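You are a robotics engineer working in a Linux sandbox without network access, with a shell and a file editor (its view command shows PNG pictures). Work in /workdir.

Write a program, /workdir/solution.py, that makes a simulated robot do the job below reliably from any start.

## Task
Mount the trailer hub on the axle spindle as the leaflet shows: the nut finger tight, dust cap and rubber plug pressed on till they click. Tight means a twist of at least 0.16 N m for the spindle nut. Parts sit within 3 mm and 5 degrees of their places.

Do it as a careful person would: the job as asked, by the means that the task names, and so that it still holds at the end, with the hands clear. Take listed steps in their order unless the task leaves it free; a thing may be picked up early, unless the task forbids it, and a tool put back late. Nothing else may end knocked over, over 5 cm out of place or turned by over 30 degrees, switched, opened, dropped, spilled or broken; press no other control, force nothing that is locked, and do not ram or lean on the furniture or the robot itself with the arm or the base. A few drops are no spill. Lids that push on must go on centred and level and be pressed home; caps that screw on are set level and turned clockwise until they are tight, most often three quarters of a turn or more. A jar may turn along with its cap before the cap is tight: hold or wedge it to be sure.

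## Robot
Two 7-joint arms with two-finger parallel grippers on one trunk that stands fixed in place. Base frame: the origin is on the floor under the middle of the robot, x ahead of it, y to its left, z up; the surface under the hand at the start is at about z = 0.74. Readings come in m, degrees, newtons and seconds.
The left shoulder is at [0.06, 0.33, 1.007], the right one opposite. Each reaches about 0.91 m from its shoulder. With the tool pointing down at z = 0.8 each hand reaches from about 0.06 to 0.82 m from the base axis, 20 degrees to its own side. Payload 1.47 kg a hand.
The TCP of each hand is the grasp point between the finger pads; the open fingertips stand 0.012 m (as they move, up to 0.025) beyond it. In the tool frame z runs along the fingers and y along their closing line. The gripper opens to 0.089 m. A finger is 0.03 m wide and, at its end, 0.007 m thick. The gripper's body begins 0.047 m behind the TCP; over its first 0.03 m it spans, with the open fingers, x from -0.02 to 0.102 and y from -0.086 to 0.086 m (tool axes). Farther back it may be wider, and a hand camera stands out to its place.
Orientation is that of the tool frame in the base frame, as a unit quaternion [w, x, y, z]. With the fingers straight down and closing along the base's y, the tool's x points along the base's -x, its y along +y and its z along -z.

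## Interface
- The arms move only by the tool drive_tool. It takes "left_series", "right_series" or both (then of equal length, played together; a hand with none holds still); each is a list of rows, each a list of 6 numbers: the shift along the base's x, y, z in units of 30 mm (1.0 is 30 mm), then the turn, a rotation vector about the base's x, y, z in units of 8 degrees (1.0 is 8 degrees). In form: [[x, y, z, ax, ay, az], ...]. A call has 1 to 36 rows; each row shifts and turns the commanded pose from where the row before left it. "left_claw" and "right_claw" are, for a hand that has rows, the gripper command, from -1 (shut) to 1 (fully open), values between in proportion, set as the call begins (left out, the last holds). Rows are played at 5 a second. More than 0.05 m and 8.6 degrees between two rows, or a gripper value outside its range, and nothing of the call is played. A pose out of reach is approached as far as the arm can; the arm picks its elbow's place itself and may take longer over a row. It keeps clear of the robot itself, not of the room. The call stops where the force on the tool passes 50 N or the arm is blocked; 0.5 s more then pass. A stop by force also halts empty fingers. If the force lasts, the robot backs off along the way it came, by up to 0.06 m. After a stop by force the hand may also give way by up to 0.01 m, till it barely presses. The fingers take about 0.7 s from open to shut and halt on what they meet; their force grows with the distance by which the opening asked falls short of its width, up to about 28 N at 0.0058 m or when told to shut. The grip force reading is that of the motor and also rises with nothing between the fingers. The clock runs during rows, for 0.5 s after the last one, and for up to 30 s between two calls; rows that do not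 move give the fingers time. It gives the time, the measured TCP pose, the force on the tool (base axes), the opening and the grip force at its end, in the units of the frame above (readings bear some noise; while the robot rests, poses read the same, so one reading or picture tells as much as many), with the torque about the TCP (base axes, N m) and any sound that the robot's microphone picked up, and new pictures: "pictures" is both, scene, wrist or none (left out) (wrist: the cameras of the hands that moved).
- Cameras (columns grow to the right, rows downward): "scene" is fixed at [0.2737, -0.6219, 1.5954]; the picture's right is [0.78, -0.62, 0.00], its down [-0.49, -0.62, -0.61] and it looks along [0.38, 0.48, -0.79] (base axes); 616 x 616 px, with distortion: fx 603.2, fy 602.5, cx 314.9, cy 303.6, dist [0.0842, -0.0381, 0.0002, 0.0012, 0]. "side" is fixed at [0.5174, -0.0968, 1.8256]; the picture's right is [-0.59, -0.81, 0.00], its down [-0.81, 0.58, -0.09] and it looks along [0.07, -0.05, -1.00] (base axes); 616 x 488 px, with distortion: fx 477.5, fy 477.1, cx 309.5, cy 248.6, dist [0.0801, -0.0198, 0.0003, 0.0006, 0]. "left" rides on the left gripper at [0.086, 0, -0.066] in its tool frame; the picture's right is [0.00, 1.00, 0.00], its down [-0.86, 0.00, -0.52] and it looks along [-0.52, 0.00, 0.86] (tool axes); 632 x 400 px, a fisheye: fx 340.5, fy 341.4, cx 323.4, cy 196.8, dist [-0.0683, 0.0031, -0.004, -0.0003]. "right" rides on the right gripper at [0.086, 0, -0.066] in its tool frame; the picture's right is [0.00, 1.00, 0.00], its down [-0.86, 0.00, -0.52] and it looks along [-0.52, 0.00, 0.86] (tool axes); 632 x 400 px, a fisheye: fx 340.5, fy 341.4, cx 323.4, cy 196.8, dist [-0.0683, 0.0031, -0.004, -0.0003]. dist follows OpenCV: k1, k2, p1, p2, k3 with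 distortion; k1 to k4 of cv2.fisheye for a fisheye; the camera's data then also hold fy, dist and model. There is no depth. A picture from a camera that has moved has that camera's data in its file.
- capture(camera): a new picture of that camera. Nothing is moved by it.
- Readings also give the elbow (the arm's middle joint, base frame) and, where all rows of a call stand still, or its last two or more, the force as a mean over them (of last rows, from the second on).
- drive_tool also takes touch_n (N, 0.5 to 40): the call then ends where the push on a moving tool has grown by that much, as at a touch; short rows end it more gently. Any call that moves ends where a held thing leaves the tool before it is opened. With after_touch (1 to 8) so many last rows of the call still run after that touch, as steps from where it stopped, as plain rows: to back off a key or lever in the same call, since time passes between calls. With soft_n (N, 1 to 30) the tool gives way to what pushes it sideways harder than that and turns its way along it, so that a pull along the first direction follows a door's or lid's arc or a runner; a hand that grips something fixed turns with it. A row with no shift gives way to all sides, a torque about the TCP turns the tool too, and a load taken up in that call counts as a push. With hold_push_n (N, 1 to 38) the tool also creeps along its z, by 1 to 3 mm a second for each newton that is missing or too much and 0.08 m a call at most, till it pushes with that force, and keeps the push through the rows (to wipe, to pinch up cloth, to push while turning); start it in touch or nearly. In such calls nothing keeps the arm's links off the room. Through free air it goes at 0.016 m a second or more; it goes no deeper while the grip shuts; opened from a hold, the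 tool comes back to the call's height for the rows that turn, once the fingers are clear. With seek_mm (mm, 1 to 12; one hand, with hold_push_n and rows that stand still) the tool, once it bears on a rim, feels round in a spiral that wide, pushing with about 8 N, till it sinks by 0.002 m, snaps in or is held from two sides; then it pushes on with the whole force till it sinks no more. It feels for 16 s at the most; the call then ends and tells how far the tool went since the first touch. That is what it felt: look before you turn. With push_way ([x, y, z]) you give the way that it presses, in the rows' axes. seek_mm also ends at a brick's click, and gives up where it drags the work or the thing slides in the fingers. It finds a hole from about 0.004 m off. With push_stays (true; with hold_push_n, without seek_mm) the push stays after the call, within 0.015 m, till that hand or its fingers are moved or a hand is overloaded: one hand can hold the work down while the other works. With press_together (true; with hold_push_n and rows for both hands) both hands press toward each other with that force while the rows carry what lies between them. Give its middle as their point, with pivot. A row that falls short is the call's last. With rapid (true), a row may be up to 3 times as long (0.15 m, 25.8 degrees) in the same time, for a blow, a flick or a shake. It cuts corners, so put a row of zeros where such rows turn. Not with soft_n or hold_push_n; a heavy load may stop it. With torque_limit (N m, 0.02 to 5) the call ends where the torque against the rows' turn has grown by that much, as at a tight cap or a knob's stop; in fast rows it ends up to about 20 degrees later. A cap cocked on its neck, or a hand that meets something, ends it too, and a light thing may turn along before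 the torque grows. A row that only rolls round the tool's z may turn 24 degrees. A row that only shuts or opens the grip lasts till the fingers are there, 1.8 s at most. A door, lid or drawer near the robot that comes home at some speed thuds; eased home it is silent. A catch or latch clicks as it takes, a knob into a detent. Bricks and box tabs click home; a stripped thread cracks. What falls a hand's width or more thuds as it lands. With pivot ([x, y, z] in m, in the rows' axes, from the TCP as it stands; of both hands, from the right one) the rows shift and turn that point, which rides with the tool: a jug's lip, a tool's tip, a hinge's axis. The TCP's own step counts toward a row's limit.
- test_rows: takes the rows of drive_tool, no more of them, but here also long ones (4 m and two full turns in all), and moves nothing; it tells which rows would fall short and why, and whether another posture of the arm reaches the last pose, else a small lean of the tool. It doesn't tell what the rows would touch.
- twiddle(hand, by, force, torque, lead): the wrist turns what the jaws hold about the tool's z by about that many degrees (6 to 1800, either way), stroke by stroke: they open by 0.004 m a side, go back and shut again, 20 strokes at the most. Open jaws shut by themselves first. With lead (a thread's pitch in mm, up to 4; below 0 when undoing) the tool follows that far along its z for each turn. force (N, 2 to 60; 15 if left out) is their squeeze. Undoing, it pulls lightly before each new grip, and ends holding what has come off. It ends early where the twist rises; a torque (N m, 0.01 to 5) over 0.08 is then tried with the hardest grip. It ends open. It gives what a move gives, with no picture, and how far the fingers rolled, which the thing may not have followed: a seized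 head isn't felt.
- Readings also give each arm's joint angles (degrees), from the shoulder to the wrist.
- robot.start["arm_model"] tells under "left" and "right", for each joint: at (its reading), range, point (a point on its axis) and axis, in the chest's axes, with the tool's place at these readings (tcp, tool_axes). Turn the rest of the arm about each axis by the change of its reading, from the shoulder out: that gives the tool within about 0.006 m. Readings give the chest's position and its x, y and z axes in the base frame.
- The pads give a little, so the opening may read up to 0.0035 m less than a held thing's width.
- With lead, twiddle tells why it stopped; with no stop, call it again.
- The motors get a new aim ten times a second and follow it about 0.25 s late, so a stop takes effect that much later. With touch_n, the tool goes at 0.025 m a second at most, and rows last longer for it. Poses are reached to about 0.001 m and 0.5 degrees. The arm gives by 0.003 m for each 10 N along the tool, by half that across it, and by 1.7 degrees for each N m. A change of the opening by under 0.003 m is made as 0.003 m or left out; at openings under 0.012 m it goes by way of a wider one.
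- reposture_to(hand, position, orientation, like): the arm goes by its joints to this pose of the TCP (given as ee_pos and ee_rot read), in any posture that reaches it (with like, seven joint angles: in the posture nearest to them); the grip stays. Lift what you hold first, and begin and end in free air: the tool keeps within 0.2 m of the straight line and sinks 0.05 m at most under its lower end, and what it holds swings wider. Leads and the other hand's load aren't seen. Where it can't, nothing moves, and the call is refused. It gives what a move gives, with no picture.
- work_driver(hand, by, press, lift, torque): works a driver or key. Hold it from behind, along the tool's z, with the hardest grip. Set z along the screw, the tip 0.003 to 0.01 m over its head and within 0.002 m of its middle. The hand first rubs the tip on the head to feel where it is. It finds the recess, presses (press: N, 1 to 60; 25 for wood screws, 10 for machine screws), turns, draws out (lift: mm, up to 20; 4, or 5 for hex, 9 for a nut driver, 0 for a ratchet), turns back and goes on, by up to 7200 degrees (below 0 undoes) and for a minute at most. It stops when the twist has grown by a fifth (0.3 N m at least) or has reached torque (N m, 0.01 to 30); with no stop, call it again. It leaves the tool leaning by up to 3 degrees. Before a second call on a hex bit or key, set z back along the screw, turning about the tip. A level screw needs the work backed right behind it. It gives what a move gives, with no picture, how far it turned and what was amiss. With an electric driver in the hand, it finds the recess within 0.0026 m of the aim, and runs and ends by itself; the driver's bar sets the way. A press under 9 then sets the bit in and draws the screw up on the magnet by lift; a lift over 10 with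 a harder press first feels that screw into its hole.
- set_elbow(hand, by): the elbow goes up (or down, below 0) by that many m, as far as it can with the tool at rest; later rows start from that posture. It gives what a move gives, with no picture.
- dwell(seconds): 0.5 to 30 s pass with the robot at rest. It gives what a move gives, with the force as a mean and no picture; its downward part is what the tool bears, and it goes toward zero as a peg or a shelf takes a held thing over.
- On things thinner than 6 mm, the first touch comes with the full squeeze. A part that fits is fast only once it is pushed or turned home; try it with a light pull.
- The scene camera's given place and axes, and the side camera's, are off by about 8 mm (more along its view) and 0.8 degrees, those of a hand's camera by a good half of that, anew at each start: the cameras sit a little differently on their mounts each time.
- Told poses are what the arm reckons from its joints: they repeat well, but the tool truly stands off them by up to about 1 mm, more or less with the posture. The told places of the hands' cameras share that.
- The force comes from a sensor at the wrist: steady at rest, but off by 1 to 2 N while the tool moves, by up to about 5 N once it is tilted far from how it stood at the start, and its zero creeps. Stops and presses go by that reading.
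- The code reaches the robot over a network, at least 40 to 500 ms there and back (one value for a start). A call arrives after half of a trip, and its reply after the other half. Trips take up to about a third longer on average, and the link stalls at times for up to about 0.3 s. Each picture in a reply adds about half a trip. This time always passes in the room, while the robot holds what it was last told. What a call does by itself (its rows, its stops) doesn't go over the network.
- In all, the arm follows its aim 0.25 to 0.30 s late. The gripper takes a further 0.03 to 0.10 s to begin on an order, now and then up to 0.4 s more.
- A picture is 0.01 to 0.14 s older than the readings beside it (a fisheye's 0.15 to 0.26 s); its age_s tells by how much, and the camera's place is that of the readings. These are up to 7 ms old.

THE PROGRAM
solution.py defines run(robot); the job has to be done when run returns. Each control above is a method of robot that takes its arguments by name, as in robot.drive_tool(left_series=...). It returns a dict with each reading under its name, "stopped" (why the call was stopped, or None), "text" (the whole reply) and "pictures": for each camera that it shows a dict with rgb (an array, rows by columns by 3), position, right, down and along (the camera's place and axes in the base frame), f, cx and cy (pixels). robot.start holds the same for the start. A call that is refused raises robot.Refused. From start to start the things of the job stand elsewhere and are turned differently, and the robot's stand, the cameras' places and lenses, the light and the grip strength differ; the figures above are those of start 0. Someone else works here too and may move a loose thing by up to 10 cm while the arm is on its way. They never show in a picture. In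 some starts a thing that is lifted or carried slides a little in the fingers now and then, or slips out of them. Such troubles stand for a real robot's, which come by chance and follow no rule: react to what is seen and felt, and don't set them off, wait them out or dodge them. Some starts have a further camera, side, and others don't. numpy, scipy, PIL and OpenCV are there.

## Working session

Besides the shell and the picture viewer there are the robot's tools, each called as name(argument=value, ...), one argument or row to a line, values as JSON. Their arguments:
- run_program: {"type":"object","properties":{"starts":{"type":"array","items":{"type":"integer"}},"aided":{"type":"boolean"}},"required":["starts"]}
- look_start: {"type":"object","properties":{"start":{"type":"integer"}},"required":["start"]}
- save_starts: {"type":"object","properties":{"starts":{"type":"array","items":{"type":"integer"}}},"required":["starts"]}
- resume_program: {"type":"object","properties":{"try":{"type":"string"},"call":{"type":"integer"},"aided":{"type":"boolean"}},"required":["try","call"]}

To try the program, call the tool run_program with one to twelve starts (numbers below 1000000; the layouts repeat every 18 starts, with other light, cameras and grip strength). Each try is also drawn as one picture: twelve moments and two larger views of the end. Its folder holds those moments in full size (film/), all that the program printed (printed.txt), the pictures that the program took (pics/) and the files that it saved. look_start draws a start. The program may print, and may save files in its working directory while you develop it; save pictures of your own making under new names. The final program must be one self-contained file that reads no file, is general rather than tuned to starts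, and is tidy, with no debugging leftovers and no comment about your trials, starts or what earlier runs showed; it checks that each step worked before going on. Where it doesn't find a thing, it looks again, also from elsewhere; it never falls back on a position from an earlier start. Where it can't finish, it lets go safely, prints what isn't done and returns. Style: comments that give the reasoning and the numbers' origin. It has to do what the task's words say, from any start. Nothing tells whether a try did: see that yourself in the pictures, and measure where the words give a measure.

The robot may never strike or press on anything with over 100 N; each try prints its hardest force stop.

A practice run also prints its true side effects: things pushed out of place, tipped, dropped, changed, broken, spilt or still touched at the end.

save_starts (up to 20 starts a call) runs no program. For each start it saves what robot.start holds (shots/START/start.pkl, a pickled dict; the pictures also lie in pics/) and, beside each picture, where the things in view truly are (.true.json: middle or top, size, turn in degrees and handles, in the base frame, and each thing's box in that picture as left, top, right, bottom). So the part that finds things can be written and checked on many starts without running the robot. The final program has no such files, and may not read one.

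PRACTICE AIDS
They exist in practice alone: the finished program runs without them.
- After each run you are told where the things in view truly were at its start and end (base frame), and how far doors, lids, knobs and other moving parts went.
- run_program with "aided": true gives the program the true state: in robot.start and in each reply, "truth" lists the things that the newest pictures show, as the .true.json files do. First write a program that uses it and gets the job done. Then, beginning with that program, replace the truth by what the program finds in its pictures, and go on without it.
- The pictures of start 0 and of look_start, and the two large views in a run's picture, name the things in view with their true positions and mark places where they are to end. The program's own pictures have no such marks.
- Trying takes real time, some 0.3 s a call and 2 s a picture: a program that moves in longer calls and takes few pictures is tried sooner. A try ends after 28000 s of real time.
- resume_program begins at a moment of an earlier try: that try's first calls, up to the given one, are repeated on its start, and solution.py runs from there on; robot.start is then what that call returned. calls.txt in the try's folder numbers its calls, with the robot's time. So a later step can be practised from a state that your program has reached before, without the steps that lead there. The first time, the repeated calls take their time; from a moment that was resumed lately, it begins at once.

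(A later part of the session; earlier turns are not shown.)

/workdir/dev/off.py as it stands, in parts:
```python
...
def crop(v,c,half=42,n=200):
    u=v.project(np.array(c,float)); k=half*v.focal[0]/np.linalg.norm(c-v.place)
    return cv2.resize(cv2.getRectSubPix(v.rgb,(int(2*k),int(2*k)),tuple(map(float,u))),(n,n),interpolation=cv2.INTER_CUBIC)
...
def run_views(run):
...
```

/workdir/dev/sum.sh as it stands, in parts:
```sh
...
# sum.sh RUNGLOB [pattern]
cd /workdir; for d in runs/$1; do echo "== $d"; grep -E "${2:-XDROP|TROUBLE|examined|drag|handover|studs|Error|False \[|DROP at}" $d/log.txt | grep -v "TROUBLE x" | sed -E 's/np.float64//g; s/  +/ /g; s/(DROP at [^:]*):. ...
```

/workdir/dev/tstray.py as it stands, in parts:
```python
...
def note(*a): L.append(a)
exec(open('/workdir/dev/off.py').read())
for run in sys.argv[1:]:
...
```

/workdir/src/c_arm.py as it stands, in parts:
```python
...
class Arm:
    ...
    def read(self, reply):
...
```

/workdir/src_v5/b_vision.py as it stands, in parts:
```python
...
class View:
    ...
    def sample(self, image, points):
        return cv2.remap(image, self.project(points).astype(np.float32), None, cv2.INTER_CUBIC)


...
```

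```bash
cd /workdir && cat src/e_plan.py src/z_dev.py
```

```text
# ---------------------------------------------------------------- choosing hands and poses

class Planner:
    """Weighs reach, the last joint's range and the room round the hand."""

    PITCHES = ((0, 0), (-10, 3), (10, 6), (-20, 8), (20, 14), (-30, 14), (-40, 20))  # each with its cost

    def __init__(self, bench, arms):
        self.bench, self.arms = bench, arms
        self.dragged = []  # spots at which drags began: if a part is still there, another spot is worth a try

    def best_pose(self, hold, place, yaws, blocks, axis=UP):
        """The cost and pose that bring a hold to a place with most room and reach to spare."""
        arm, best = hold.arm, (np.inf, None)
        hand = np.concatenate(hand_blocks(hold.gape()) + hand_blocks(min(hold.gape(), hold.shape.width))[:2])
        blocks = blocks[apart(blocks, place) < 220]
        for yaw in yaws:
            turn = arm.turn_for(place, yaw)
            pose = hold.pose_for(place, arm.yaw_for(place, turn), axis)
            spare = min(arm.spare_reach(pose), arm.spare_reach(hold.over(pose, self.bench.high())))
            cost = abs(turn - 180) / 60 + max(20 - spare, 0) / 10
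            if Arm.TURNS[0] <= turn <= Arm.TURNS[1] and spare >= 0 and cost < best[0]:
                gap = self.bench.clearance(pose[:3] + tool_axes(*pose[3:]).apply(hand), blocks)
                cost += max(16 - gap, 0) ** 2 / 10
                if gap > (3 if hold.neat else 1) and cost < best[0]:
                    best = cost, pose
        return best

    def grasp(self, arm, part, shape, pitch=0, floor=-np.inf):
        """The hold on a level part, with the fingertips no lower than a floor (counted from its underside)."""
        lean = np.sin(np.radians(pitch))
        corner = 8 * np.sign(pitch)  # a leaning finger takes the part near its lower corner
        if part is HUB:  # there it has to be centred between the studs, half way up them
            corner, floor = 10 * lean, FLANGE_TOP
        bite = max(shape.bite, floor + (15 - abs(corner)) * abs(lean))
        offset = (corner, 0, fingertip(shape.squeeze)) + tool_axes(0, pitch).inv().apply(-bite * UP)
        return Hold(arm, part, shape, offset, pitch, bite)

    def ways_to_pick(self, part, mounted=None):
        """(cost, hold, pose) for each hand and pitch that can take a part that lies flat."""
        lying, blocks = self.bench.loose[part], self.bench.obstacles(part, mounted)
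        if part is NUT:  # by its flats
            turns = np.arange(30, 360, 60)
        elif part is HUB:  # between its studs, by two of its barrel's twelve flats: on corners it twists and slides
            turns = np.add.outer(np.arange(0, 360, 90), (33, 57)).ravel()
        elif lying is self.bench.rest:  # beside the ridge
            turns = (0, -10, 10, -20, 20, 180, 170, 190, 160, 200)
        else:
            turns = np.arange(0, 360, 10)
        for arm, (pitch, price) in product(self.arms, self.PITCHES * (lying.axis is UP)):
            hold = self.grasp(arm, part, lying.shape, pitch, self.bench.table - lying.place[2])
            cost, pose = self.best_pose(hold, lying.place, lying.yaw + np.array(turns), blocks)
            if pose is not None and hold.bite < part.height - 1.5:  # leaning fingers would miss a washer on the table
                hold.yaw = pose[3] - lying.yaw
                yield cost + price, hold, pose

    def cramped(self, part, mounted=None):
        """Whether a part cannot be had with fingers that are about upright and have some room round them."""
        return all(cost > 12 for cost, _, _ in self.ways_to_pick(part, mounted))

    def ways_to_free(self, part):
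        """(cost, hold, pose) for a part that leans or lies in a corner: any grip that gets it out.

        The fingers shut along its level diameter, open only a little, and may take it with a
        corner of their pads or with their very tips.
        """
        bench, lying = self.bench, self.bench.loose[part]
        shape, axis, blocks = lying.shape, lying.axis, bench.obstacles(part)
        turns = [turn for turn in range(0, 360, 10) if tilt(axis) * abs(np.sin(np.radians(turn))) < 12]
        touching = 59 if part is HUB else max(shape.height / 2, shape.bite + 4)  # where the pads meet it
        room = min(2 * part.radius - part.width + 7, 12)
        for arm, turn, (pitch, price) in product(self.arms, turns * int(tilt(axis) < STEEP), self.PITCHES):
            yaw = downhill(axis) + turn
            along = tool_axes(yaw, pitch)
            level = pitch + np.degrees(np.arctan2(axis[:2] @ heading(yaw), axis[2]))
            price += abs(np.sin(np.radians(turn))) * tilt(axis)
            if part is HUB:  # by its flats, if it can be
                price += 2 * abs((yaw - lying.yaw + 15) % 30 - 15)
            for shift, depth in product((0, -6, 6, -11, 11), (12, 6, 3, 0.5) if abs(level) < 46 else ()):
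                offset = (shift, 0, fingertip(shape.squeeze) - depth) + along.inv().apply(-touching * axis)
                hold = Hold(arm, part, shape, offset, level, touching - depth, room, neat=False)
                corners = list(product((-15, 15), (-shape.width / 2, shape.width / 2), [fingertip(shape.width)]))
                tips = hold.pose_for(lying.place, yaw, axis)[:3] + along.apply(corners)
                if min((tips - lying.place) @ axis) > FLANGE_TOP if part is HUB else tips[:, 2].min() > bench.table + 1:
                    cost, pose = self.best_pose(hold, lying.place, [yaw], blocks, axis)
                    if pose is not None:
                        yield cost + price + abs(shift) + 20 / (depth + 1), hold, pose

    def pulls(self, lying):
        """(cost, spot, heading) to drag a part by. One that leans is best drawn downhill, off what it leans on."""
        shape, axis = lying.shape, lying.axis
        if tilt(axis) < (STEEP if shape.name == HUB.name else 60):
            for angle, out in product(range(0, 360, 20), (0, 0.6, 1)):  # from its bore, where the tips hook in, to its rim
                way = heading(angle)
                yield 20 * out - 30 * way @ axis[:2], lying.point(out * shape.radius * way, shape.height), angle
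        if tilt(axis) >= STEEP:  # by the top of its rim, at the end that leads; the hub is only ever righted
            ends = ((180, shape.rim()[0] + 4), (0, shape.rim()[1] - 4))[:1 if shape.name == HUB.name else 2]
            for (end, height), turn in product(ends, (-30, 0, 30)):
                yield abs(turn) / 4, lying.point(-shape.radius * heading(downhill(axis)), height), downhill(axis) + end + turn

    def way_to_drag(self, part):
        """The arm, the pose of its shut fingers on a part, and the shift that gets the part into the open."""
        bench, lying = self.bench, self.bench.loose[part]
        blocks, steep, ways = bench.obstacles(part), tilt(lying.axis) >= STEEP, []
        walls = blocks[blocks[:, 2] > min(lying.place[2], bench.table + 12) + 2]
        for price, spot, angle in self.pulls(lying):
            shift = at_height(50 * heading(angle), 0)
            path = lying.point((0, 0), part.height / 2)[:2] + np.outer(np.linspace(0.1, 1, 6), shift[:2])
            room = np.minimum(beside(path, walls).min(1) - part.radius, 20)
            price += 25 * sum(apart(spot, tried) < 10 for tried in self.dragged) - room.mean() - 4 * min(room.min(), 0)
            price += 200 * (bench.inside(path[-1]) < 20 or bench.leaflet_height(path[-1], part.radius + 40) > bench.table)
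            for arm, (pitch, lean) in product(self.arms, self.PITCHES[int(steep):5]):
                # To topple a part, the tips' lower edge has to lead: flat on its top, they would hold it upright.
                yaws = angle + 180 * (pitch > 0) + np.array([-30, 0, 30]) if steep else np.arange(0, 360, 20)
                edge = np.array([12 * np.sign(pitch), 0, fingertip(0)])
                shut = Hold(arm, part, lying.shape, edge, pitch, 0, -lying.shape.width, neat=False)
                cost, pose = self.best_pose(shut, spot, yaws, blocks)
                if pose is not None and arm.spare_reach(pose + np.r_[shift, 0, 0]) > 0:
                    ways.append((cost + price + lean, spot, arm, pose, shift))
        if not ways:
            raise Trouble(f"no hand can get at the {part.name}")
        _, spot, *way = min(ways, key=lambda way: way[0])
        self.dragged.append(spot)
        return way

    def way_onto_spindle(self, hold):
        part, arm, bench = hold.part, hold.arm, self.bench
        if arm.spindle is None or hold.shape is not part or not hold.neat or abs(hold.pitch) > (0 if part is NUT else 15):
            return np.inf, None
        # The leaflet shows the studs on the plate's diagonals.
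        yaws = bench.plate_yaw + 45 + hold.yaw + np.arange(0, 360, 90) if part is HUB else np.arange(0, 360, 10)
        blocks = np.reshape(bench.outlines(part), (-1, 7))
        return self.best_pose(hold, arm.spindle + UP * (part.seat if part is HUB else max(part.seat, 80)), yaws, blocks)

    def way_to_free_spot(self, hold):
        """A pose that sets the part down nearby in the open, in easy reach of a hand that reaches the spindle."""
        bench, radius = self.bench, hold.part.radius
        blocks, spots = bench.obstacles(hold.part, bench.mounted + [HUB]), cells(AREA[0], (38, 78), 20.0).reshape(-1, 2)
        room = beside(spots, blocks).min(1) - radius
        inside = np.array([bench.inside(spot) for spot in spots]) - radius
        reach = np.min([abs(apart(spots, arm.shoulder) - 480) for arm in self.arms if self.above(arm) is not None], 0)
        costs = (apart(spots, hold.place()) + 10 * np.maximum(70 - room, 0) + 4 * np.maximum(100 - inside, 0)
                 + 20 * np.maximum(reach - 150, 0))
        fit = (room > 12) & (inside > 5) & (bench.leaflet_height(spots, margin=radius + 60) == bench.table)
        for spot in spots[fit][np.argsort(costs[fit])]:
            pose = self.best_pose(hold, at_height(spot, bench.table), np.arange(0, 360, 15), blocks)[1]
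            if pose is not None:
                return pose
        raise Trouble(f"there is no free spot to set the {hold.part.name} down")

    def choose(self, part):
        """The best hold and pose to take a part; one that cannot go straight onto the spindle costs more."""
        ways = [(cost + min(self.way_onto_spindle(hold)[0], 20), hold, pose) for cost, hold, pose in self.ways_to_pick(part)]
        ways = ways or list(self.ways_to_free(part))
        if not ways:
            raise Trouble(f"no hand can get at the {part.name}")
        return min(ways, key=lambda way: way[0])[1:]

    def above(self, arm):
        """The pose with upright fingers over the spindle, if this arm reaches it with all parts on."""
        if arm.spindle is not None:
            pose = np.r_[arm.spindle + (0, 0, PLUG.seat + PLUG.height + 27), arm.yaw_for(arm.spindle, 180), 0]
            if arm.spare_reach(pose) > 0:
                return arm.within_reach(np.r_[pose[:2], self.bench.high() + 25, pose[3:]])
        return None

    def way_over_table(self, hold, goal):
        """The poses by which a part is carried to above a goal.

        It stays low, where it cannot fall far, till the stack or the leaflet is in the way.
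        """
        bench, start = self.bench, hold.arm.pose
        z, body, blocks = max(bench.low(), hold.place()[2]), hold.body(), bench.obstacles(hold.part)
        path = np.linspace(hold.over(start, z), hold.over(goal, z), 40)
        for k, pose in enumerate(path):
            if bench.clearance(pose[:3] + tool_axes(*pose[3:]).apply(body), blocks) < 12:
                turning, z = path[max(k - 1, 0)], max(z, bench.high())
                return [path[0], turning][:2 * bool(k)] + [hold.over(turning, z), hold.over(goal, z)]
        return [path[0], path[-1]]




# ---- development hook
import sys, pickle, traceback
np.set_printoptions(precision=2, suppress=True, linewidth=200)
_LOG, _N = [], [0]
_ZS = {'grease seal': 789, 'large bearing': 802, 'trailer hub': 824, 'small bearing': 855, 'thrust washer': 864, 'spindle nut': 873, 'nut retainer': 877, 'dust cap': 877, 'grease plug': 901}
def note(*a):
    _LOG.append("%d %s" % (_N[0], " ".join(("%.2f" % x if isinstance(x, float) else str(x)) for x in a)))
_TR = {}
def _err(part, place, arm):
    t = _TR.get(list(_ZS)[[0,1,2,3,4,5,6,7,8][[p.name for p in PARTS].index(part.name)]])
    if t is None: return "-"
    return "%s t%s" % (arm.axes.inv().apply(place + (0, 0, part.height / 2) - 1000 * np.array(t["centre"])).round(1), t.get("tilt"))
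def _true(part):
    t = _TR.get(list(_ZS)[[p.name for p in PARTS].index(part.name)])
    return t and "%s t%s" % (1000 * np.array(t["centre"]), t["tilt"])
def _tell(r):
    return "; ".join("%s %s t%s" % (t["name"], np.round(1000 * np.array(t["centre"])).astype(int), t.get("tilt")) for t in r.get("truth", []) if t["name"] in _ZS)
class _Spy:
    def __init__(s, robot): s.r = robot; s.start = robot.start; s.Refused = robot.Refused; s.calls = []
    def __getattr__(s, name):
        def call(**kw):
            r = getattr(s.r, name)(**kw); _N[0] += 1
            if name == "capture": _TR.clear(); _TR.update({t["name"]: t for t in r.get("truth", [])})
            f, who = sys._getframe(1), []
            while f and len(who) < 5: who.append(f.f_code.co_name); f = f.f_back
            s.calls.append((_N[0], name, who, kw, {k: v for k, v in r.items() if k != "pictures"}))
            extra = [l for l in r.get("text", "").split("\n") if l and not l.startswith(("time_s", "left_", "right_", "chest")) and name != "capture"]
            extra = [l for l in extra if "joints allow" not in l and "as much as was asked" not in l and "stops so far" not in l]
            if extra: _LOG.append("   %d [%s] %s" % (_N[0], "<".join(who[1:3]), " / ".join(extra)[:400]))
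            if "truth" in s.start and any("left the tool" in l or "thud" in l for l in extra):
                _LOG.append("   DROP at %s %s: %s" % (r["left_ee_pos"], r["right_ee_pos"], _tell(s.capture(camera="scene"))))
            return r
        return call
_run = run
def _see(job, part):
    if "truth" not in job.arms[0].robot.start: return "-"
    for c in ("scene", "left", "right"):
        for t in job.arms[0].robot.capture(camera=c)["truth"]:
            if t["name"] == list(_ZS)[PARTS.index(part)]: return "%s t%s" % (1000 * np.array(t["centre"]), t["tilt"])
def _truth(job): note('TRUTH', _tell(job.arms[0].robot.capture(camera='scene')))
def run(robot):
    spy = _Spy(robot)
    try: globals().get('_exp', _run)(spy)
    except Exception: _LOG.append(traceback.format_exc()); print(_LOG[-1][-600:])
    if "truth" in spy.start: _LOG.append("END " + _tell(spy.capture(camera="scene")))
    open("log.txt", "w").write("\n".join(_LOG) + "\n"); pickle.dump(spy.calls, open("calls.pkl", "wb"))
    print(_N[0], "calls;", [l[:90] for l in _LOG if "TROUBLE" in l][:6])
```

```bash
cd /workdir && head -c 29000 src/f_job.py
```

```text
# ---------------------------------------------------------------- the job

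# Views that cover one arm's half of the table: x, y (to its own side), z, turn, pitch. At pitch -25
# the camera looks about straight down; the others give the calibration its different angles.
SURVEY = ((420, 200, 1000, 45, 0), (500, 250, 980, 100, 0), (360, 480, 980, 150, -25), (620, 480, 980, 165, -25),
          (620, 120, 980, 190, -25), (380, 140, 980, 190, -25), (550, 280, 960, 185, 12), (500, 350, 980, 270, 0))
SECOND_LOOK = (30, -70, -15, 20, 0)  # every other sweep is shifted so, to see behind things
PARK = (340, 440, 1040, 180, 0)
PARKED_JOINTS = (-21, -35, 0, 136, 0, 79, 0)  # the elbow straight above the line from shoulder to hand

# Heights of the underside below which a part has got past what it could rest on too early: the
# spindle's tip or shoulder, the seal (for the hub), the nut (retainer) or the hub's rim (cap).
CAUGHT = {SEAL: 100, LARGE: 100, HUB: 50.5, SMALL: 122, WASHER: 133, NUT: 141, RETAINER: 137.5, CAP: 121, PLUG: 162}


class Job:
    def __init__(self, robot):
        self.arms = [Arm(robot, "right"), Arm(robot, "left")]
        self.bench = self.planner = self.hold = None
        self.awkward = None  # the part on which an awkward grip was tried last
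        self.swung = {}  # for each hand that points sideways, the upright place and axes it came from
        self.play = {}  # how far each mounted part sits off the spindle's axis

    # ---- keeping the arms out of trouble

    def other(self, arm):
        return self.arms[1 - self.arms.index(arm)]

    def station(self, arm, x, y, z, turn, pitch):
        place = np.array([x, arm.side * y, z], float)
        return np.r_[place, arm.yaw_for(place, turn), pitch]

    def lift_clear(self, arm):
        if self.bench:
            arm.rise(self.bench.high() + 25)

    def park(self, arm):
        goal = self.station(arm, *PARK)
        if np.abs(goal - arm.pose).max() > 5:
            self.lift_clear(arm)
            arm.move(goal)

    def use(self, arm):
        """Get the other arm out of the way, and this one over all that stands on the table."""
        self.park(self.other(arm))
        self.lift_clear(arm)
        if arm.twist() > 50:  # left to drift on, the first joint would run out of range
            note("ease", arm.name, arm.joints)
            self.park(arm)
            arm.untwist(PARKED_JOINTS)
            note("eased", arm.joints)

    # ---- getting to know the bench

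    def sweep(self, arm, attempt):
        self.use(arm)
        views = []
        for station in np.array(SURVEY) + attempt % 2 * np.array(SECOND_LOOK):
            arm.move(arm.within_reach(self.station(arm, *station)), Arm.FULL_OPENING)
            views.append(arm.look())
        return views

    def look_round(self, arm, place, z, turns):
        """Views of a place from the sides that the last joint gives, the nearest side first."""
        views = []
        for turn in turns[::1 if arm.turn_for(arm.pose, arm.pose[3]) < 180 else -1]:
            arm.move(arm.within_reach(np.r_[place[:2], z, arm.yaw_for(place, turn), 0]), Arm.FULL_OPENING)
            views.append(arm.look())
        return views

    def survey(self, attempt):
        views, heights = [], []
        for arm in self.arms:
            own = self.sweep(arm, attempt)
            arm.mount, height = calibrate(own, 740.0)  # the table's height as the task gives it
            views += own
            heights.append(height)
        self.bench = Bench(views, np.mean(heights))
        self.planner = Planner(self.bench, self.arms)
        for arm in self.arms[::-1]:
            if arm.spare_reach(np.r_[self.bench.spindle + (0, 0, SPINDLE_TOP + 30), 0, 0]) > -35:
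                self.sight_spindle(arm)

    def sight_spindle(self, arm):
        """Measure the spindle's tip with this arm, whose reckoning is off by up to 1 mm in its own way.

        The views go round the tip by the last joint alone, so the camera's error cancels in their
        mean. What each is off from the mean is that error, just where a held part will be.
        """
        self.use(arm)
        arm.spindle = self.bench.spindle.copy()
        if self.planner.above(arm) is not None:
            arm.spindle[2] = self.touch(arm, arm.spindle + (0, 0, SPINDLE_TOP)) - SPINDLE_TOP
            self.lift_clear(arm)
        views = self.look_round(arm, arm.spindle, arm.spindle[2] + SPINDLE_TOP + 30, (45, 135, 225, 315))
        fits = [trace([view], arm.spindle, [Edge(SPINDLE_TIP_RADIUS, SPINDLE_TOP)]) for view in views]
        if min(fit.share for fit in fits) < 0.3:
            raise Trouble("the spindle's tip is not seen well")
        arm.spindle = np.mean([fit.place for fit in fits], 0)
        errors = [view.told_axes @ (arm.spindle - fit.place) for view, fit in zip(views, fits)]
        note("spindle", arm.name, self.bench.spindle, arm.spindle, np.mean(errors, 0), np.std(errors, 0), min(fit.share for fit in fits))
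        arm.mount = arm.mount + np.r_[np.mean(errors, 0), 0, 0, 0]
        note("mount", arm.name, list(arm.mount.round(3)))

    def touch(self, arm, top):
        """Come down on a top with shut fingers; returns its height."""
        tips = (0, 0, fingertip(0))
        arm.move(self.planner.above(arm), opening=0)
        arm.settle(top + (0, 0, 6), tips)
        if not arm.lower(11, touch=4, stride=1):
            raise Trouble("nothing is felt on the spindle")
        return arm.point(tips)[2]

    def search(self, part, attempt):
        """Look for a part all over the table, first with the hand nearer to where it was.

        One hand's views leave some doubt behind tall things, so faint traces count only with both.
        """
        bench, views, tried = self.bench, [], []
        for arm, least in zip(sorted(self.arms, key=lambda arm: abs(arm.pose[1])), (0.2, 0)):
            views += self.sweep(arm, attempt)
            bench.update_all(views)
            if part in bench.loose:
                return True
            for spot, filled in bench.strays(views, part):
                if filled < least or len(tried) == (2 if least else 6):
                    break
                if all(apart(spot, other) > 15 for other in tried):
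                    tried.append(spot)
                    if self.examine(part, spot):
                        return True
        return HUB in bench.mounted and bench.locate_on_hub(part, self.views_of(bench.spindle, range(44, 317, 68)))

    def views_of(self, place, turns=(70, 180, 290)):
        """Views from several sides by the nearer hand."""
        arm = min(self.arms, key=lambda arm: apart(arm.shoulder, place))
        self.use(arm)
        return self.look_round(arm, place, self.bench.high() + 25, turns)

    def examine(self, part, place):
        """Look closely for a fallen part near a place; says whether it is there."""
        found = self.bench.locate(part, self.views_of(place), at_height(place, self.bench.table))
        note("examined", part.name, self.bench.loose[part].shape is part, self.bench.loose[part].point((0, 0), part.height / 2), tilt(self.bench.loose[part].axis), "true", _true(part)) if found else 0
        return found

    # ---- handling

    def approach(self, part):
        """Go over a part and look at it and round it, till all lies as was thought."""
        bench = self.bench
        for _ in range(5):
            hold, pose = self.planner.choose(part)
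            note("choose", part.name, hold.arm.name, pose, hold.neat, hold.offset, hold.pitch)
            arm, before = hold.arm, dict(bench.loose)
            self.use(arm)
            arm.move(hold.over(pose, bench.high()), hold.gape())
            view = arm.look()
            if part not in bench.update([view], before[part].place, 150) and part not in bench.handled:
                del bench.loose[part]
                raise Trouble(f"the {part.name} is no longer where it was")
            if all(bench.lies_at(other, lying.place) for other, lying in before.items()):
                return hold, pose[3], view
        raise Trouble(f"the {part.name} does not lie still")

    def pick(self, part):
        hold, yaw, view = self.approach(part)
        arm, lying = hold.arm, self.bench.loose.pop(part)  # if this fails, it has to be found anew
        self.awkward = None if hold.neat and abs(hold.pitch) < 15 else part
        hover = UP * (lying.top() - lying.place[2] - hold.bite + 18)
        arm.move(hold.pose_for(lying.place + hover, yaw, lying.axis))
        views = [view, arm.look()]
        fit, now = (trace(some, lying.place, hold.shape.bold_edges(), lying.axis, sink=1) for some in (views, views[1:]))
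        note("traced", lying.place, fit.place, now.share, "err", _err(part, fit.place, arm))
        if now.share < (0.5 if hold.neat else 0.3):  # the wood's grain gives up to 0.4, a part in the open over 0.7
            raise Trouble(f"the {part.name} is no longer where it was")
        place = at_height(fit.place, lying.place[2])
        if part in (NUT, HUB) and hold.neat:
            step = 60 if part is NUT else 90
            yaw += (yaw_of(part, views, place) + hold.yaw - yaw + step / 2) % step - step / 2
            arm.move(hold.pose_for(place + hover, yaw))
        arm.settle(place + hover - 12 * UP, hold.offset)
        self.take(hold, place)
        if part is HUB:  # the springy arm would snatch it up
            arm.play([[0, 0, 1.5, 0, 0, 0]] * 10)

    def take(self, hold, place):
        """Come down round a part from just above it, and grip it."""
        arm = hold.arm
        self.bench.handled.add(hold.part)
        # The seal and the washer are so thin that the fingertips go on till they feel the table.
        # They swing lower as they shut, so they rise first, but by 2 mm less: unless they
        # scrape the table, they ride over the washer.
        thin = hold.neat and hold.shape.bite <= 0 and place[2] == self.bench.table
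        swing = fingertip(hold.shape.squeeze) - fingertip(hold.gape())
        try:
            arm.lower(hold.place()[2] - place[2] + thin * (swing + 3))
            if thin:
                arm.play([[0, 0, swing - 2, 0, 0, 0]])
            if hold.place()[2] > place[2] + 2.5:
                raise Trouble(f"the fingers met something on their way down to the {hold.part.name}")
            arm.grip(hold.shape.squeeze)
            hold.offset = arm.offset_of(place) * (1, 0, 1)  # the fingers centre it
            note("gripped", arm.opening, arm.grip_force, hold.offset)
            hold.check()
        except Trouble:
            arm.grip(hold.gape())
            raise
        self.hold = hold

    def drag(self, part):
        """Draw a part into the open, or topple it, with the shut fingertips: their rubber grips better than the table."""
        arm, pose, shift = self.planner.way_to_drag(part)
        note("drag", part.name, arm.name, pose, shift)
        lying = self.bench.loose.pop(part)
        self.use(arm)
        arm.move(np.r_[pose[:2], self.bench.high() + 25, pose[3:]], opening=0)
        arm.move(np.r_[pose[:2], lying.top() + 35, pose[3:]])
        if arm.lower(arm.pose[2] - pose[2] + 8, touch=3):
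            arm.play([np.r_[shift / 10, 0, 0, 0]] * 10, hold_push_n=5, push_way=[0, 0, -1])
            arm.play([[0, 0, 10, 0, 0, 0]] * 2)
        if not (self.examine(part, lying.point((0, 0), part.height / 2) + shift / 2) or self.search(part, 0)):
            raise Trouble(f"the {part.name} is not to be seen any more")

    def carry(self, goal):
        for pose in self.planner.way_over_table(self.hold, goal):
            self.hold.move(pose)

    def let_go(self):
        hold, self.hold = self.hold, None
        hold.arm.grip(hold.shape.width + 12)

    def set_down(self):
        hold, bench, arm = self.hold, self.bench, self.hold.arm
        pose = self.planner.way_to_free_spot(hold)
        note("spot", pose)
        self.carry(pose)
        hold.move(hold.over(pose, bench.low()))
        arm.lower(bench.low() - bench.table + 10)  # on to the touch: the hub's weight stretches the arm by 5 mm
        place = hold.place()
        if place[2] > bench.table + 14:  # more than a slide in the fingers would explain
            bench.felt.append(block(place, place[2], 50))
            hold.move(hold.over(pose, bench.low()))
            raise Trouble(f"something lies where the {hold.part.name} was to go")
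        self.let_go()
        if hold.neat:
            bench.loose[hold.part] = Lying(at_height(place, bench.table), arm.pose[3] - hold.yaw, hold.shape, UP)
        elif not self.examine(hold.part, place):
            raise Trouble(f"the {hold.part.name} is not where it was set down")

    def turn_over(self):
        """Pass a part that is upside down to the other hand, which takes it from the other end.

        The hands point at each other across the robot's front, rolled so that their fingers mesh.
        The hub's flange keeps them apart, so there both shut upright, which bears its weight best.
        """
        hold, part = self.hold, self.hold.part
        giver, taker = hands = hold.arm, self.other(hold.arm)
        taken = self.planner.grasp(taker, part, UPSIDE_DOWN[part] if hold.shape is part else part)
        taken.yaw = 45
        meeting = np.array([450, 0, self.bench.high() + 100])
        hold.move(hold.over(giver.pose, self.bench.high()))
        hold.move(self.station(giver, 450, 230, meeting[2], 180, 0))
        hold.measure()
        taker.move(self.station(taker, 450, 230, meeting[2], 180, 0), taken.gape())
        self.swung = {arm: (arm.pose[:3], arm.axes) for arm in hands}
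        offsets = hold.offset, taken.offset + (0, 0, 80 - part.height)
        for arm, offset, roll in zip(hands, offsets, (90, 90) if part is HUB else (45, 135)):
            axes = Rotation.from_euler("zxy", [arm.side * 90, arm.side * 90, roll], degrees=True)
            arm.glide(meeting - axes.apply(offset), axes)
            note("swung", arm.name, arm.pose, arm.joints)
        if part is HUB and taken.shape is HUB:
            self.line_up_studs(taker)
        for share in (0.9, 1):
            gap = hold.place() - taker.point(taken.offset - (0, 0, part.height))
            taker.play([np.r_[gap * (1, share, 1) / 5, 0, 0, 0]] * 5)
        note("meet", _see(self, part), giver.pose[:3], taker.pose[:3])
        taker.grip(taken.shape.squeeze)
        note("handover", taker.opening, taker.grip_force, taker.force, giver.force)
        if not taker.holds():
            raise Trouble(f"the {part.name} has not passed to the other hand")
        self.hold = taken
        self.swing_back()
        note("back", _see(self, part), taker.pose[:3], giver.joints, taker.joints)
        self.park(giver)

    def swing_back(self):
        """Bring the hands that point at each other upright again, an empty one first."""
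        holder = self.hold and self.hold.arm
        for arm in sorted(self.swung, key=lambda arm: arm is holder):
            if arm is not holder:
                arm.grip(Arm.FULL_OPENING)
                # It sinks first, as the hub does by some 6 mm when only the other hand bears it.
                arm.play([[0, 0, -6, 0, 0, 0]] + [[0, arm.side * 15, 0, 0, 0, 0]] * 4)
            arm.glide(*self.swung[arm])
            del self.swung[arm]

    def line_up_studs(self, taker):
        """Roll both hands, each half the way, till the taker's fingers will pass between the hub's studs."""
        giver, axis = self.hold.arm, taker.axes.apply(-UP)
        foot = self.hold.place() - HUB.height * axis
        stud = lean_of(axis).apply(at_height(heading(yaw_of(HUB, [taker.look().squared(axis, foot)], foot)), 0))
        x, y, _ = taker.axes.inv().apply(stud)
        roll = np.degrees(np.arctan2(y, x)) % 90 - 45
        note("studs", roll)
        for arm in (giver, taker):  # they face each other, so the same roll turns them opposite ways
            arm.glide(arm.pose[:3], arm.axes * Rotation.from_euler("z", roll / 2, degrees=True))

    def fetch(self, part):
        """Get a part into a hand that can put it on; returns the pose for that."""
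        planner = self.planner
        for _ in range(7):
            # Awkward grips and drags take turns, so that one that fails is not tried over and over.
            # The hub is too heavy to drag.
            if planner.cramped(part) and (part is self.awkward and part is not HUB
                                          or not any(chain(planner.ways_to_pick(part), planner.ways_to_free(part)))):
                self.awkward = None
                self.drag(part)
                continue
            self.pick(part)
            if self.hold.shape is not part and self.hold.neat and self.hold.pitch == 0:
                self.turn_over()
            pose = planner.way_onto_spindle(self.hold)[1]
            if pose is not None:
                return pose
            self.set_down()
        raise Trouble(f"no hand can bring the {part.name} to the spindle")

    def make_room(self):
        """Move the parts that the mounted hub would shut in."""
        for part in PARTS[PARTS.index(HUB) + 1:]:
            if part in self.bench.loose and self.planner.cramped(part, PARTS[:3]):
                self.pick(part)
                self.set_down()

    # ---- mounting

    def foot(self, part, arm):
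        """The axis for a part. The cap goes on the hub and the plug in the cap, wherever their play has left these."""
        return arm.spindle + self.play.get({CAP: HUB, PLUG: CAP}.get(part), 0)

    def put_on(self):
        hold, bench = self.hold, self.bench
        arm, part, foot = hold.arm, hold.part, self.foot(hold.part, hold.arm)
        hold.measure()
        arm.settle(at_height(foot, bench.high() - 11), hold.offset)
        note("settled", hold.place() - foot)
        if part is SEAL:  # squashed flat for the way here, it now has to be round enough for the spindle
            arm.grip(SEAL.width - 11)
        for attempt in range(3):
            if attempt == 2 and part is not PLUG:  # rubber would drag the cap along
                arm.play(np.zeros((10, 6)), hold_push_n=6, seek_mm=4, push_way=[0, 0, -1])
                arm.play([[0, 0, 4, 0, 0, 0]])  # takes the push off: the arm gives 0.7 mm a newton
            # The palm, 47 mm behind the TCP, would meet the spindle's tip before the seal and the
            # large bearing are home, so these slide down the last 3 cm by themselves.
            arm.lower(min(hold.place()[2] - foot[2] - part.seat + 8, arm.pose[2] + 44 - foot[2] - SPINDLE_TOP))
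            note("lowered", hold.place() - foot, arm.force)
            if hold.place()[2] - foot[2] > CAUGHT[part]:
                hold.measure()  # it may have slid down in the fingers
            if hold.place()[2] - foot[2] < CAUGHT[part]:
                self.let_go()
                return self.tighten(arm) if part is NUT else None
        raise Trouble(f"the {part.name} does not go on")

    def tighten(self, arm):
        """Run the nut down and twist it to 0.25 N m, half as much again as the task's 0.16."""
        tips = (0, 0, fingertip(NUT.width))
        for _ in range(6):
            # Two turns of 1.5 mm a call; the fingertips follow the nut but stay off the washer.
            stop = arm.call("twiddle", hand=arm.name, by=720, force=20, torque=0.25, lead=1.5)
            note("twiddle", arm.point(tips) - arm.spindle, stop)
            if "rose to the torque" in (stop or ""):
                return
            arm.lower(min(arm.point(tips)[2] - arm.spindle[2] - NUT.seat - 6, 3))
        raise Trouble("the nut does not get tight")

    def press(self, part, arm, place):
        """Press the cap or the plug on in steps of 3.4 N, till it has clicked and has borne 25 N; says if it clicked."""
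        self.touch(arm, place + (0, 0, part.height))
        before, rows, clicked = arm.force.copy(), [], "snap" in arm.heard
        while len(rows) < 24 and not (clicked and (arm.force - before)[2] > 25):
            # The tool gives sideways by 0.15 mm a newton, which is taken back lest it drag the part.
            rows += [[*(0.15 * (arm.force - before)[:2]), -1.5, 0, 0, 0]] * 2
            arm.play(rows[-2:])
            clicked |= "snap" in arm.heard
            note("press", arm.pose[:3] - arm.spindle, arm.force - before) if "snap" in arm.heard else 0
        arm.play(-np.array(rows[::-1]))  # the arm's aim has gone far below the tool: back the way it came
        return clicked

    def inspect(self, part, arm):
        """Where the part is on the spindle, seen from two sides."""
        self.use(arm)
        views = self.look_round(arm, arm.spindle, self.bench.high() + 25, (90, 270))
        edges = part.edges[part is NUT:]  # the spindle fills the nut's bore
        fit = max((trace(views, arm.spindle + (0, 0, part.seat + dz), edges, sink=2, lean=3, blur=0.3, reach=4)
                   for dz in (0, 4, 8, 12)), key=lambda fit: fit.share)
        plan_at = cache(lambda height: Plan(views, fit.place, part.radius + 8, fit.place[2] + height))
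        score = plan_at(0).near(likeness(part, plan_at), fit.place)
        note("inspect", part.name, fit.place - self.foot(part, arm) - (0, 0, part.seat), tilt(fit.axis), fit.share, score, "err", _err(part, fit.place, arm))
        if score < 0.17:  # from 0.25 up where the part is there; what lies under it scores 0.15 at most
            raise Trouble(f"the {part.name} is not seen on the spindle")
        return fit

    def sits(self, part, arm, fit, sideways):
        """Whether a part is within the task's 3 mm of its height and 5 degrees of level, and so near the axis."""
        off = fit.place - self.foot(part, arm) - (0, 0, part.seat)
        level = tilt(fit.axis) < (7 if part is WASHER else 4)  # the washer's is seen poorly, and the nut presses it flat
        return level and abs(off[2]) < 3 and np.hypot(*off[:2]) < sideways

    def reseat(self, part, arm, fit):
        """Take a part that sits amiss on the spindle, and put it on afresh."""
        if part in (SEAL, LARGE, HUB):
            raise Trouble(f"the {part.name} is stuck on the spindle")
        hold = self.planner.grasp(arm, part, part)
        # Fingers that shut along the way it leans bring it level.
        across = downhill(fit.axis) + 90
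        yaw = arm.yaw_for(arm.spindle, 90 + (arm.turn_for(arm.spindle, across) - 90) % 180)
        pose = hold.pose_for(fit.place, yaw)
        arm.move(hold.over(pose, self.bench.high()), hold.gape())
        arm.settle(fit.place + UP * (part.height - part.bite + 6), hold.offset)
        self.take(hold, fit.place)
        if part is NUT:  # it may have caught the thread, so it is not pulled at
            self.let_go()
            return self.tighten(arm)
        hold.move(hold.over(pose, self.bench.high()))
        self.put_on()

    def finish(self, part):
        """Check that a part sits in its place, and press it on if it is one that clicks."""
        arms = [arm for arm in self.arms if self.planner.above(arm) is not None]
        arm = min(arms, key=lambda arm: apart(arm.pose, arm.spindle))
        fast = part not in (CAP, PLUG)
        for _ in range(6):
            fit = self.inspect(part, arm)
            # The plug is only pressed with its stem in the hole.
            if self.sits(part, arm, fit, 1.4 if part is PLUG and not fast else 3):
                if fast:
                    self.play[part] = (fit.place - arm.spindle) * (1, 1, 0)
                    return self.bench.mounted.append(part)
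                fast = self.press(part, arm, fit.place)
                if fast:
                    continue
                fit = self.inspect(part, arm)
            if fast and part in (CAP, PLUG):
                break
            self.reseat(part, arm, fit)
        raise Trouble(f"the {part.name} does not sit in its place")

    def mount(self, part, attempt):
        """Mount a part from wherever it is: in a hand, on the table, or on the spindle already."""
        self.swing_back()
        if self.hold:
            self.set_down()
        if part is HUB:
            self.make_room()
        if part in self.bench.loose or self.search(part, attempt):
            self.carry(self.fetch(part))
            self.put_on()
        self.finish(part)

    def persist(self, step, attempts):
        """Try a step till it works; it is told how many attempts have failed."""
        for attempt in range(attempts):
            try:
                return step(attempt)
            except Trouble as trouble:
                note("TROUBLE", trouble)
                if self.hold and not self.hold.arm.holds():
                    self.let_go()
                if attempt == attempts - 1:
                    raise

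    def withdraw(self, attempt):
        """Leave nothing in the hands, and take them away from the work."""
        self.swing_back()
        if self.hold and attempt < 2:
            self.set_down()
        elif self.hold:  # no way to a free spot: lower it where it is
            self.hold.arm.lower(self.hold.place()[2] - self.bench.table + 10, stride=10)
            self.let_go()
        for arm in self.arms:
            self.park(arm)


def run(robot):
    job = Job(robot)
    try:
        job.persist(job.survey, 3)
        for part in PARTS:
            job.persist(partial(job.mount, part), 7)
        print("All parts are mounted.")
    except Trouble as trouble:
        left = PARTS[len(job.bench.mounted):] if job.bench else PARTS
        print(f"Not done, as {trouble}. Still to be mounted:", ", ".join(part.name for part in left))
    try:
        job.persist(job.withdraw, 4)
    except Trouble as trouble:
        print("The hands are not clear:", trouble)
```

```bash
cd /workdir && tail -c +29001 src/f_job.py
```

```text
(no output)
```

```bash
cd /workdir && cat dev/off.py dev/exp_drop2.py; grep -nE "^2[0-9][0-9] |TROUBLE|XDROP" runs/035_start147/log.txt | sed -E 's/np.float64//g; s/  +/ /g' | cut -c1-220 | tail -50
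```

```text
import sys,glob,time,pickle; sys.path[:0]=['/workdir/dev']
import cam
src=''.join(open(f).read() for f in sorted(glob.glob('/workdir/src/[a-y]_*.py')))
exec(compile(src,'sol','exec'))
np.set_printoptions(precision=2,suppress=True,linewidth=200)
TN=dict(zip(PARTS,['grease seal','large bearing','trailer hub','small bearing','thrust washer','spindle nut','nut retainer','dust cap','grease plug']))
def mkview(f,mount=np.zeros(6),opening=88.9):
    c=cam.load(f); v=View(c,mount)
    A=np.array([[0,1,0],[-0.857,0,-0.515],[-0.515,0,0.857]]); R=v.told_axes.T@A; tcp=v.told_place-R@np.array([86,0,-66.])
    b=hand_blocks(opening)
    for k in range(6): v.hide(tcp+b[k]@R.T)
    return v
def survey(s,run='011'):
    try: return [mkview(f,m) for f,m in pickle.load(open(f'/tmp/sv_{run}_{s}.pkl','rb'))]
    except FileNotFoundError: pass
    out=[];rec=[]
    for h in('right','left'):
        fs=sorted(glob.glob(f'/workdir/runs/{run}_start{s}/pics/*_{h}.png'))[1:9]
        vs=[mkview(f) for f in fs]; m,z=calibrate(vs,740.); print(s,h,m,round(z,2)); out+=vs; rec+=[(f,m) for f in fs]
    pickle.dump(rec,open(f'/tmp/sv_{run}_{s}.pkl','wb')); return out
def load_run(d):
    "calls, and {call number: picture file}"
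    calls=pickle.load(open(d+'/calls.pkl','rb')); fs=sorted(f for f in glob.glob(d+'/pics/*.png') if '/000_' not in f)
    fs.sort(key=lambda f:int(f.split('/')[-1].split('_')[0]))
    caps=[c for c in calls if c[1]=='capture']; assert len(caps)==len(fs),(len(caps),len(fs))
    return calls,{c[0]:f for c,f in zip(caps,fs)}
def cal_run(d):
    calls,P=load_run(d); k=sorted(P); out={}; V=[]
    for h,ks in(('right',k[:8]),('left',k[8:16])):
        vs=[mkview(P[i]) for i in ks]; out[h],z=calibrate(vs,740.); V+=vs; print(h,out[h],z)
    return calls,P,out,V
def endviews(s,run='018'):
    d=f'/workdir/runs/{run}_start{s}'; M,T=pickle.load(open(d+'/end.pkl','rb'))
    fs=sorted([f for f in glob.glob(d+'/pics/*.png') if 'scene' not in f and 'side' not in f],key=lambda f:int(f.split('/')[-1].split('_')[0]))[-16:]
    return [mkview(f,M[0 if 'right' in f else 1]) for f in fs]
def toimg(p): return np.clip(np.exp(p.tone)*(170,140,100),0,255).astype(np.uint8)
def crop(v,c,half=42,n=200):
    u=v.project(np.array(c,float)); k=half*v.focal[0]/np.linalg.norm(c-v.place)
    return cv2.resize(cv2.getRectSubPix(v.rgb,(int(2*k),int(2*k)),tuple(map(float,u))),(n,n),interpolation=cv2.INTER_CUBIC)
def nearviews(V,c,k):
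    c=np.array(c,float); ok=[v for v in V if v.sample(v.valid,c.reshape(1,1,3))[0,0]>0.5]
    return sorted(ok,key=lambda v:np.linalg.norm(v.place-c))[:k]
import re
def run_views(run):
    "calls and a function: call number -> View, with the run's own mounts"
    calls,P=load_run('/workdir/runs/'+run); log=open(f'/workdir/runs/{run}/log.txt').read(); M={}
    for h,a in re.findall(r'mount (\w+) \[(.*?)\]\n',log): M[h]=np.array([float(x) for x in re.findall(r'-?\d+\.\d+',a.replace('float64',''))])
    if len(M)<2: M={**cal_run('/workdir/runs/'+run)[2],**M}
    W={}; w={'left':88.9,'right':88.9}
    for n,nm,who,kw,r in calls:
        for h in w:
            if h+'_grip_width' in r: w[h]=1000*r[h+'_grip_width']
        if nm=='capture' and kw['camera'] in M: W[n]=(kw['camera'],w[kw['camera']],who)
    return calls,W,lambda n:mkview(P[n],M[W[n][0]],W[n][1])

import random
_carry, _done = Job.carry, {}
def _dcarry(self, goal):
    hold, arm = self.hold, self.hold.arm
    if hold.part in (SEAL, LARGE, HUB, CAP) or _done.get(hold.part, 0) >= 2 or apart(goal, self.bench.spindle) > 40: return _carry(self, goal)
    _done[hold.part] = _done.get(hold.part, 0) + 1
    path = np.array([arm.pose] + self.planner.way_over_table(hold, goal))
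    s = np.r_[0, np.cumsum(np.linalg.norm(np.diff(path[:, :3], axis=0), axis=1) + 1e-6)]
    u = s[-1] - random.random() * min(s[-1], 130)
    for p, k in zip(path[1:], s[1:]):
        if k < u: hold.move(p)
    hold.move([np.interp(u, s, c) for c in path.T])
    at = hold.place() - self.bench.spindle
    arm.grip(hold.shape.width + 6); arm.grip(hold.shape.width + 25); arm.rise(self.bench.high() + 25)
    note("XDROP", hold.part.name, "r %.0f z %.0f" % (np.hypot(*at[:2]), at[2]), "spindle", self.bench.spindle[:2], "->", _see(self, hold.part))
    raise Trouble("x")
Job.carry = _dcarry
43:170 XDROP small bearing r 110 z 164 spindle [609.25 19.25] -> [558. -76. 747.] t0
44:170 TROUBLE x
51:205 gripped 44.50 27.90 [ 8.82 0. 27.82]
54:213 XDROP small bearing r 73 z 164 spindle [609.25 19.25] -> [ 479. -191. 755.] t25
55:213 TROUBLE x
56:230 stray [ 481. -199.] 0.53222454
57:237 silhouette small bearing [ 476.84 -190.5 757.15] [-0.4 0.29 0.87] 30.00 0.68 flat 0.68
58:237 pose small bearing [ 476.84 -190.5 739.57] [(True, 0.74, array([ 480.35, -193.62, 747.96]), 25, 0.97), (True, 0.52, array([ 480.31, -193.63, 747.92]), 25, 0.97), (True, 0.4, array([ 480.32, -193.69, 748.03]), 25, 
59:237 examined small bearing True [ 477.72 -191.78 754.74] 25.41 true [ 479. -191. 755.] t25
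60:237 choose small bearing left [ 477.54 -191.65 776.45 145.01 0. ] False [ 3.43 0. 28.48] 25.41
61:238 ease left [34.3, -49.3, -37.8, 134.8, -27.7, 87.8, 30.3]
62:239 eased [-20.6, -35.5, -0.6, 136.5, -0.4, 78.7, 0.6]
63:243 traced [ 480.35 -193.62 747.96] [ 480.78 -193.03 748.5 ] 0.93 err [ 2.6 0.6 -1. ] t25
64:249 gripped 43.20 27.60 [ 2.69 -0. 28.74]
65:249 spot [460. -99.9 766.69 90. 25.41]
66:262 silhouette small bearing [460.29 -90.34 747.07] [0. 0. 1.] 0.00 0.74 flat 0.74
67:262 pose small bearing [460.29 -90.34 739.57] [(True, 0.84, array([459.89, -90.48, 740.47]), 1, 0.95), (True, 0.64, array([459.92, -90.46, 740.51]), 1, 0.94), (True, 0.33, array([459.88, -90.62, 740.61]), 0, 0.95)]
68:262 examined small bearing True [459.89 -90.48 747.07] 0.00 true [461. -90. 747.] t0
69:262 choose small bearing left [459.89 -90.48 767.83 130. 0. ] True [ 0. 0. 28.26] 0
70:267 traced [460.39 -89.98 739.57] [460.14 -89.89 740.32] 0.98 err [-0.6 0.6 -0.8] t0
71:273 gripped 44.50 27.10 [-0.32 -0. 27.93]
72:278 held small bearing 44.50 27.30 [-0.49 0.29 0. ] 0.70 err [-1.5 1. 0.4] t0
73:282 settled [ -0.29 0.44 153.03]
74:283 lowered [ -0.42 -0.12 118.73] [-0.8 0. 0.1]
75:289 inspect small bearing [0.14 0.24 0.37] 0.21 0.80 0.45653915 err [-0.5 -0.5 -0.5] t0
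76:289 TROUBLE no hand can get at the washer
77:289 TROUBLE no hand can get at the washer
78:289 TROUBLE no hand can get at the washer
79:289 TROUBLE no hand can get at the washer
80:289 TROUBLE no hand can get at the washer
81:289 TROUBLE no hand can get at the washer
82:289 TROUBLE no hand can get at the washer
```

```bash
cd /workdir && sed -n 1,55p runs/035_start147/log.txt | sed -E 's/np.float64//g; s/  +/ /g' | cut -c1-200 | grep -E "seen|XDROP|TROUBLE|choose|spindle|END"; tail -2 runs/035_start147/log.txt | cut -c1-500; ls runs/035_start147; cat runs/035_start147/printed.txt | tail -30 | cut -c1-300
```

```text
34 seen hub True [524.5 158.5 739.57] 2.66
34 seen rubber plug True [552.5 313.5 739.57] 0.77
34 seen washer True [ 524.5 -204.5 760.57] 0.76
34 seen small bearing True [537.5 -85.5 739.57] 0.73
34 seen dust cap True [ 587.5 -337.5 739.57] 0.72
34 seen nut True [676.5 165.5 739.57] 0.70
34 seen grease seal True [ 454.5 -304.5 739.57] 0.69
34 seen large bearing True [731.5 246.5 739.57] 0.68
34 seen nut retainer True [ 706.5 -165.5 739.57] 0.61
51 spindle left [609.25 19.25 739.57] [609.15 19.62 739.64] [-0.34 -0.07 -0.04] [0.14 0.17 0.1 ] 0.78
69 spindle right [609.25 19.25 739.57] [609.11 19.28 739.64] [-0.02 0.16 0.1 ] [0.05 0.03 0.02] 0.75
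69 choose grease seal right [ 454.5 -304.5 764.34 -180. 0. ] True [ 0. 0. 24.77] 0
97 choose large bearing left [731.5 246.5 763.89 170. 0. ] True [ 0. 0. 24.32] 0
124 choose hub left [524.5 158.5 807.89 173.16 0. ] True [ 0. 0. 68.32] 0
152 choose small bearing left [537.5 -85.5 767.83 90. 0. ] True [ 0. 0. 28.26] 0
170 XDROP small bearing r 110 z 164 spindle [609.25 19.25] -> [558. -76. 747.] t0
170 TROUBLE x
194 choose small bearing left [556.79 -73.29 768.85 90. 10. ] True [ 8.69 0. 28.2 ] 10
213 XDROP small bearing r 73 z 164 spindle [609.25 19.25] -> [ 479. -191. 755.] t25
213 TROUBLE x
289 TROUBLE no hand can get at the washer
END grease seal [610  20 789] t0; large bearing [610  20 802] t0; trailer hub [610  20 824] t0; small bearing [610  20 855] t0; thrust washer [ 526 -216  761] t22; nut retainer [ 708 -165  745] t0; spindle nut [678 166 747] t0; dust cap [ 589 -337  760] t0; grease plug [554 314 746] t0
calls.pkl
calls.txt
film
film.png
log.txt
pics
printed.txt
solution.py
Not done, as no hand can get at the washer. Still to be mounted: washer, nut, nut retainer, dust cap, rubber plug
291 calls; ['170 TROUBLE x', '213 TROUBLE x', '289 TROUBLE no hand can get at the washer', '289 TROUBLE no hand can get at the washer', '289 TROUBLE no hand can get at the washer', '289 TROUBLE no hand can get at the washer']
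```

```bash
cd /workdir && cat > /tmp/t.py <<'E'
def note(*a): print(*a)
exec(open('/workdir/dev/off.py').read())
calls,W,get=run_views('035_start147')
ks=[n for n in W if 190<n<290]
ims=[]
for n in ks:
    v=get(n); c=np.array([526,-210,758.])
    if v.sample(v.valid,c.reshape(1,1,3))[0,0]>0.5 and np.linalg.norm(v.place-c)<330:
        im=crop(v,c,70,220); cv2.putText(im,str(n),(3,14),0,0.5,(255,0,0)); ims.append(im)
print(len(ims)); ims=ims[:15]; ims+=[ims[0]*0]*(-len(ims)%5)
cv2.imwrite('v/a.png',np.vstack([np.hstack(ims[i:i+5]) for i in range(0,len(ims),5)])[...,::-1])
E
python3 /tmp/t.py
```

```text
8
```

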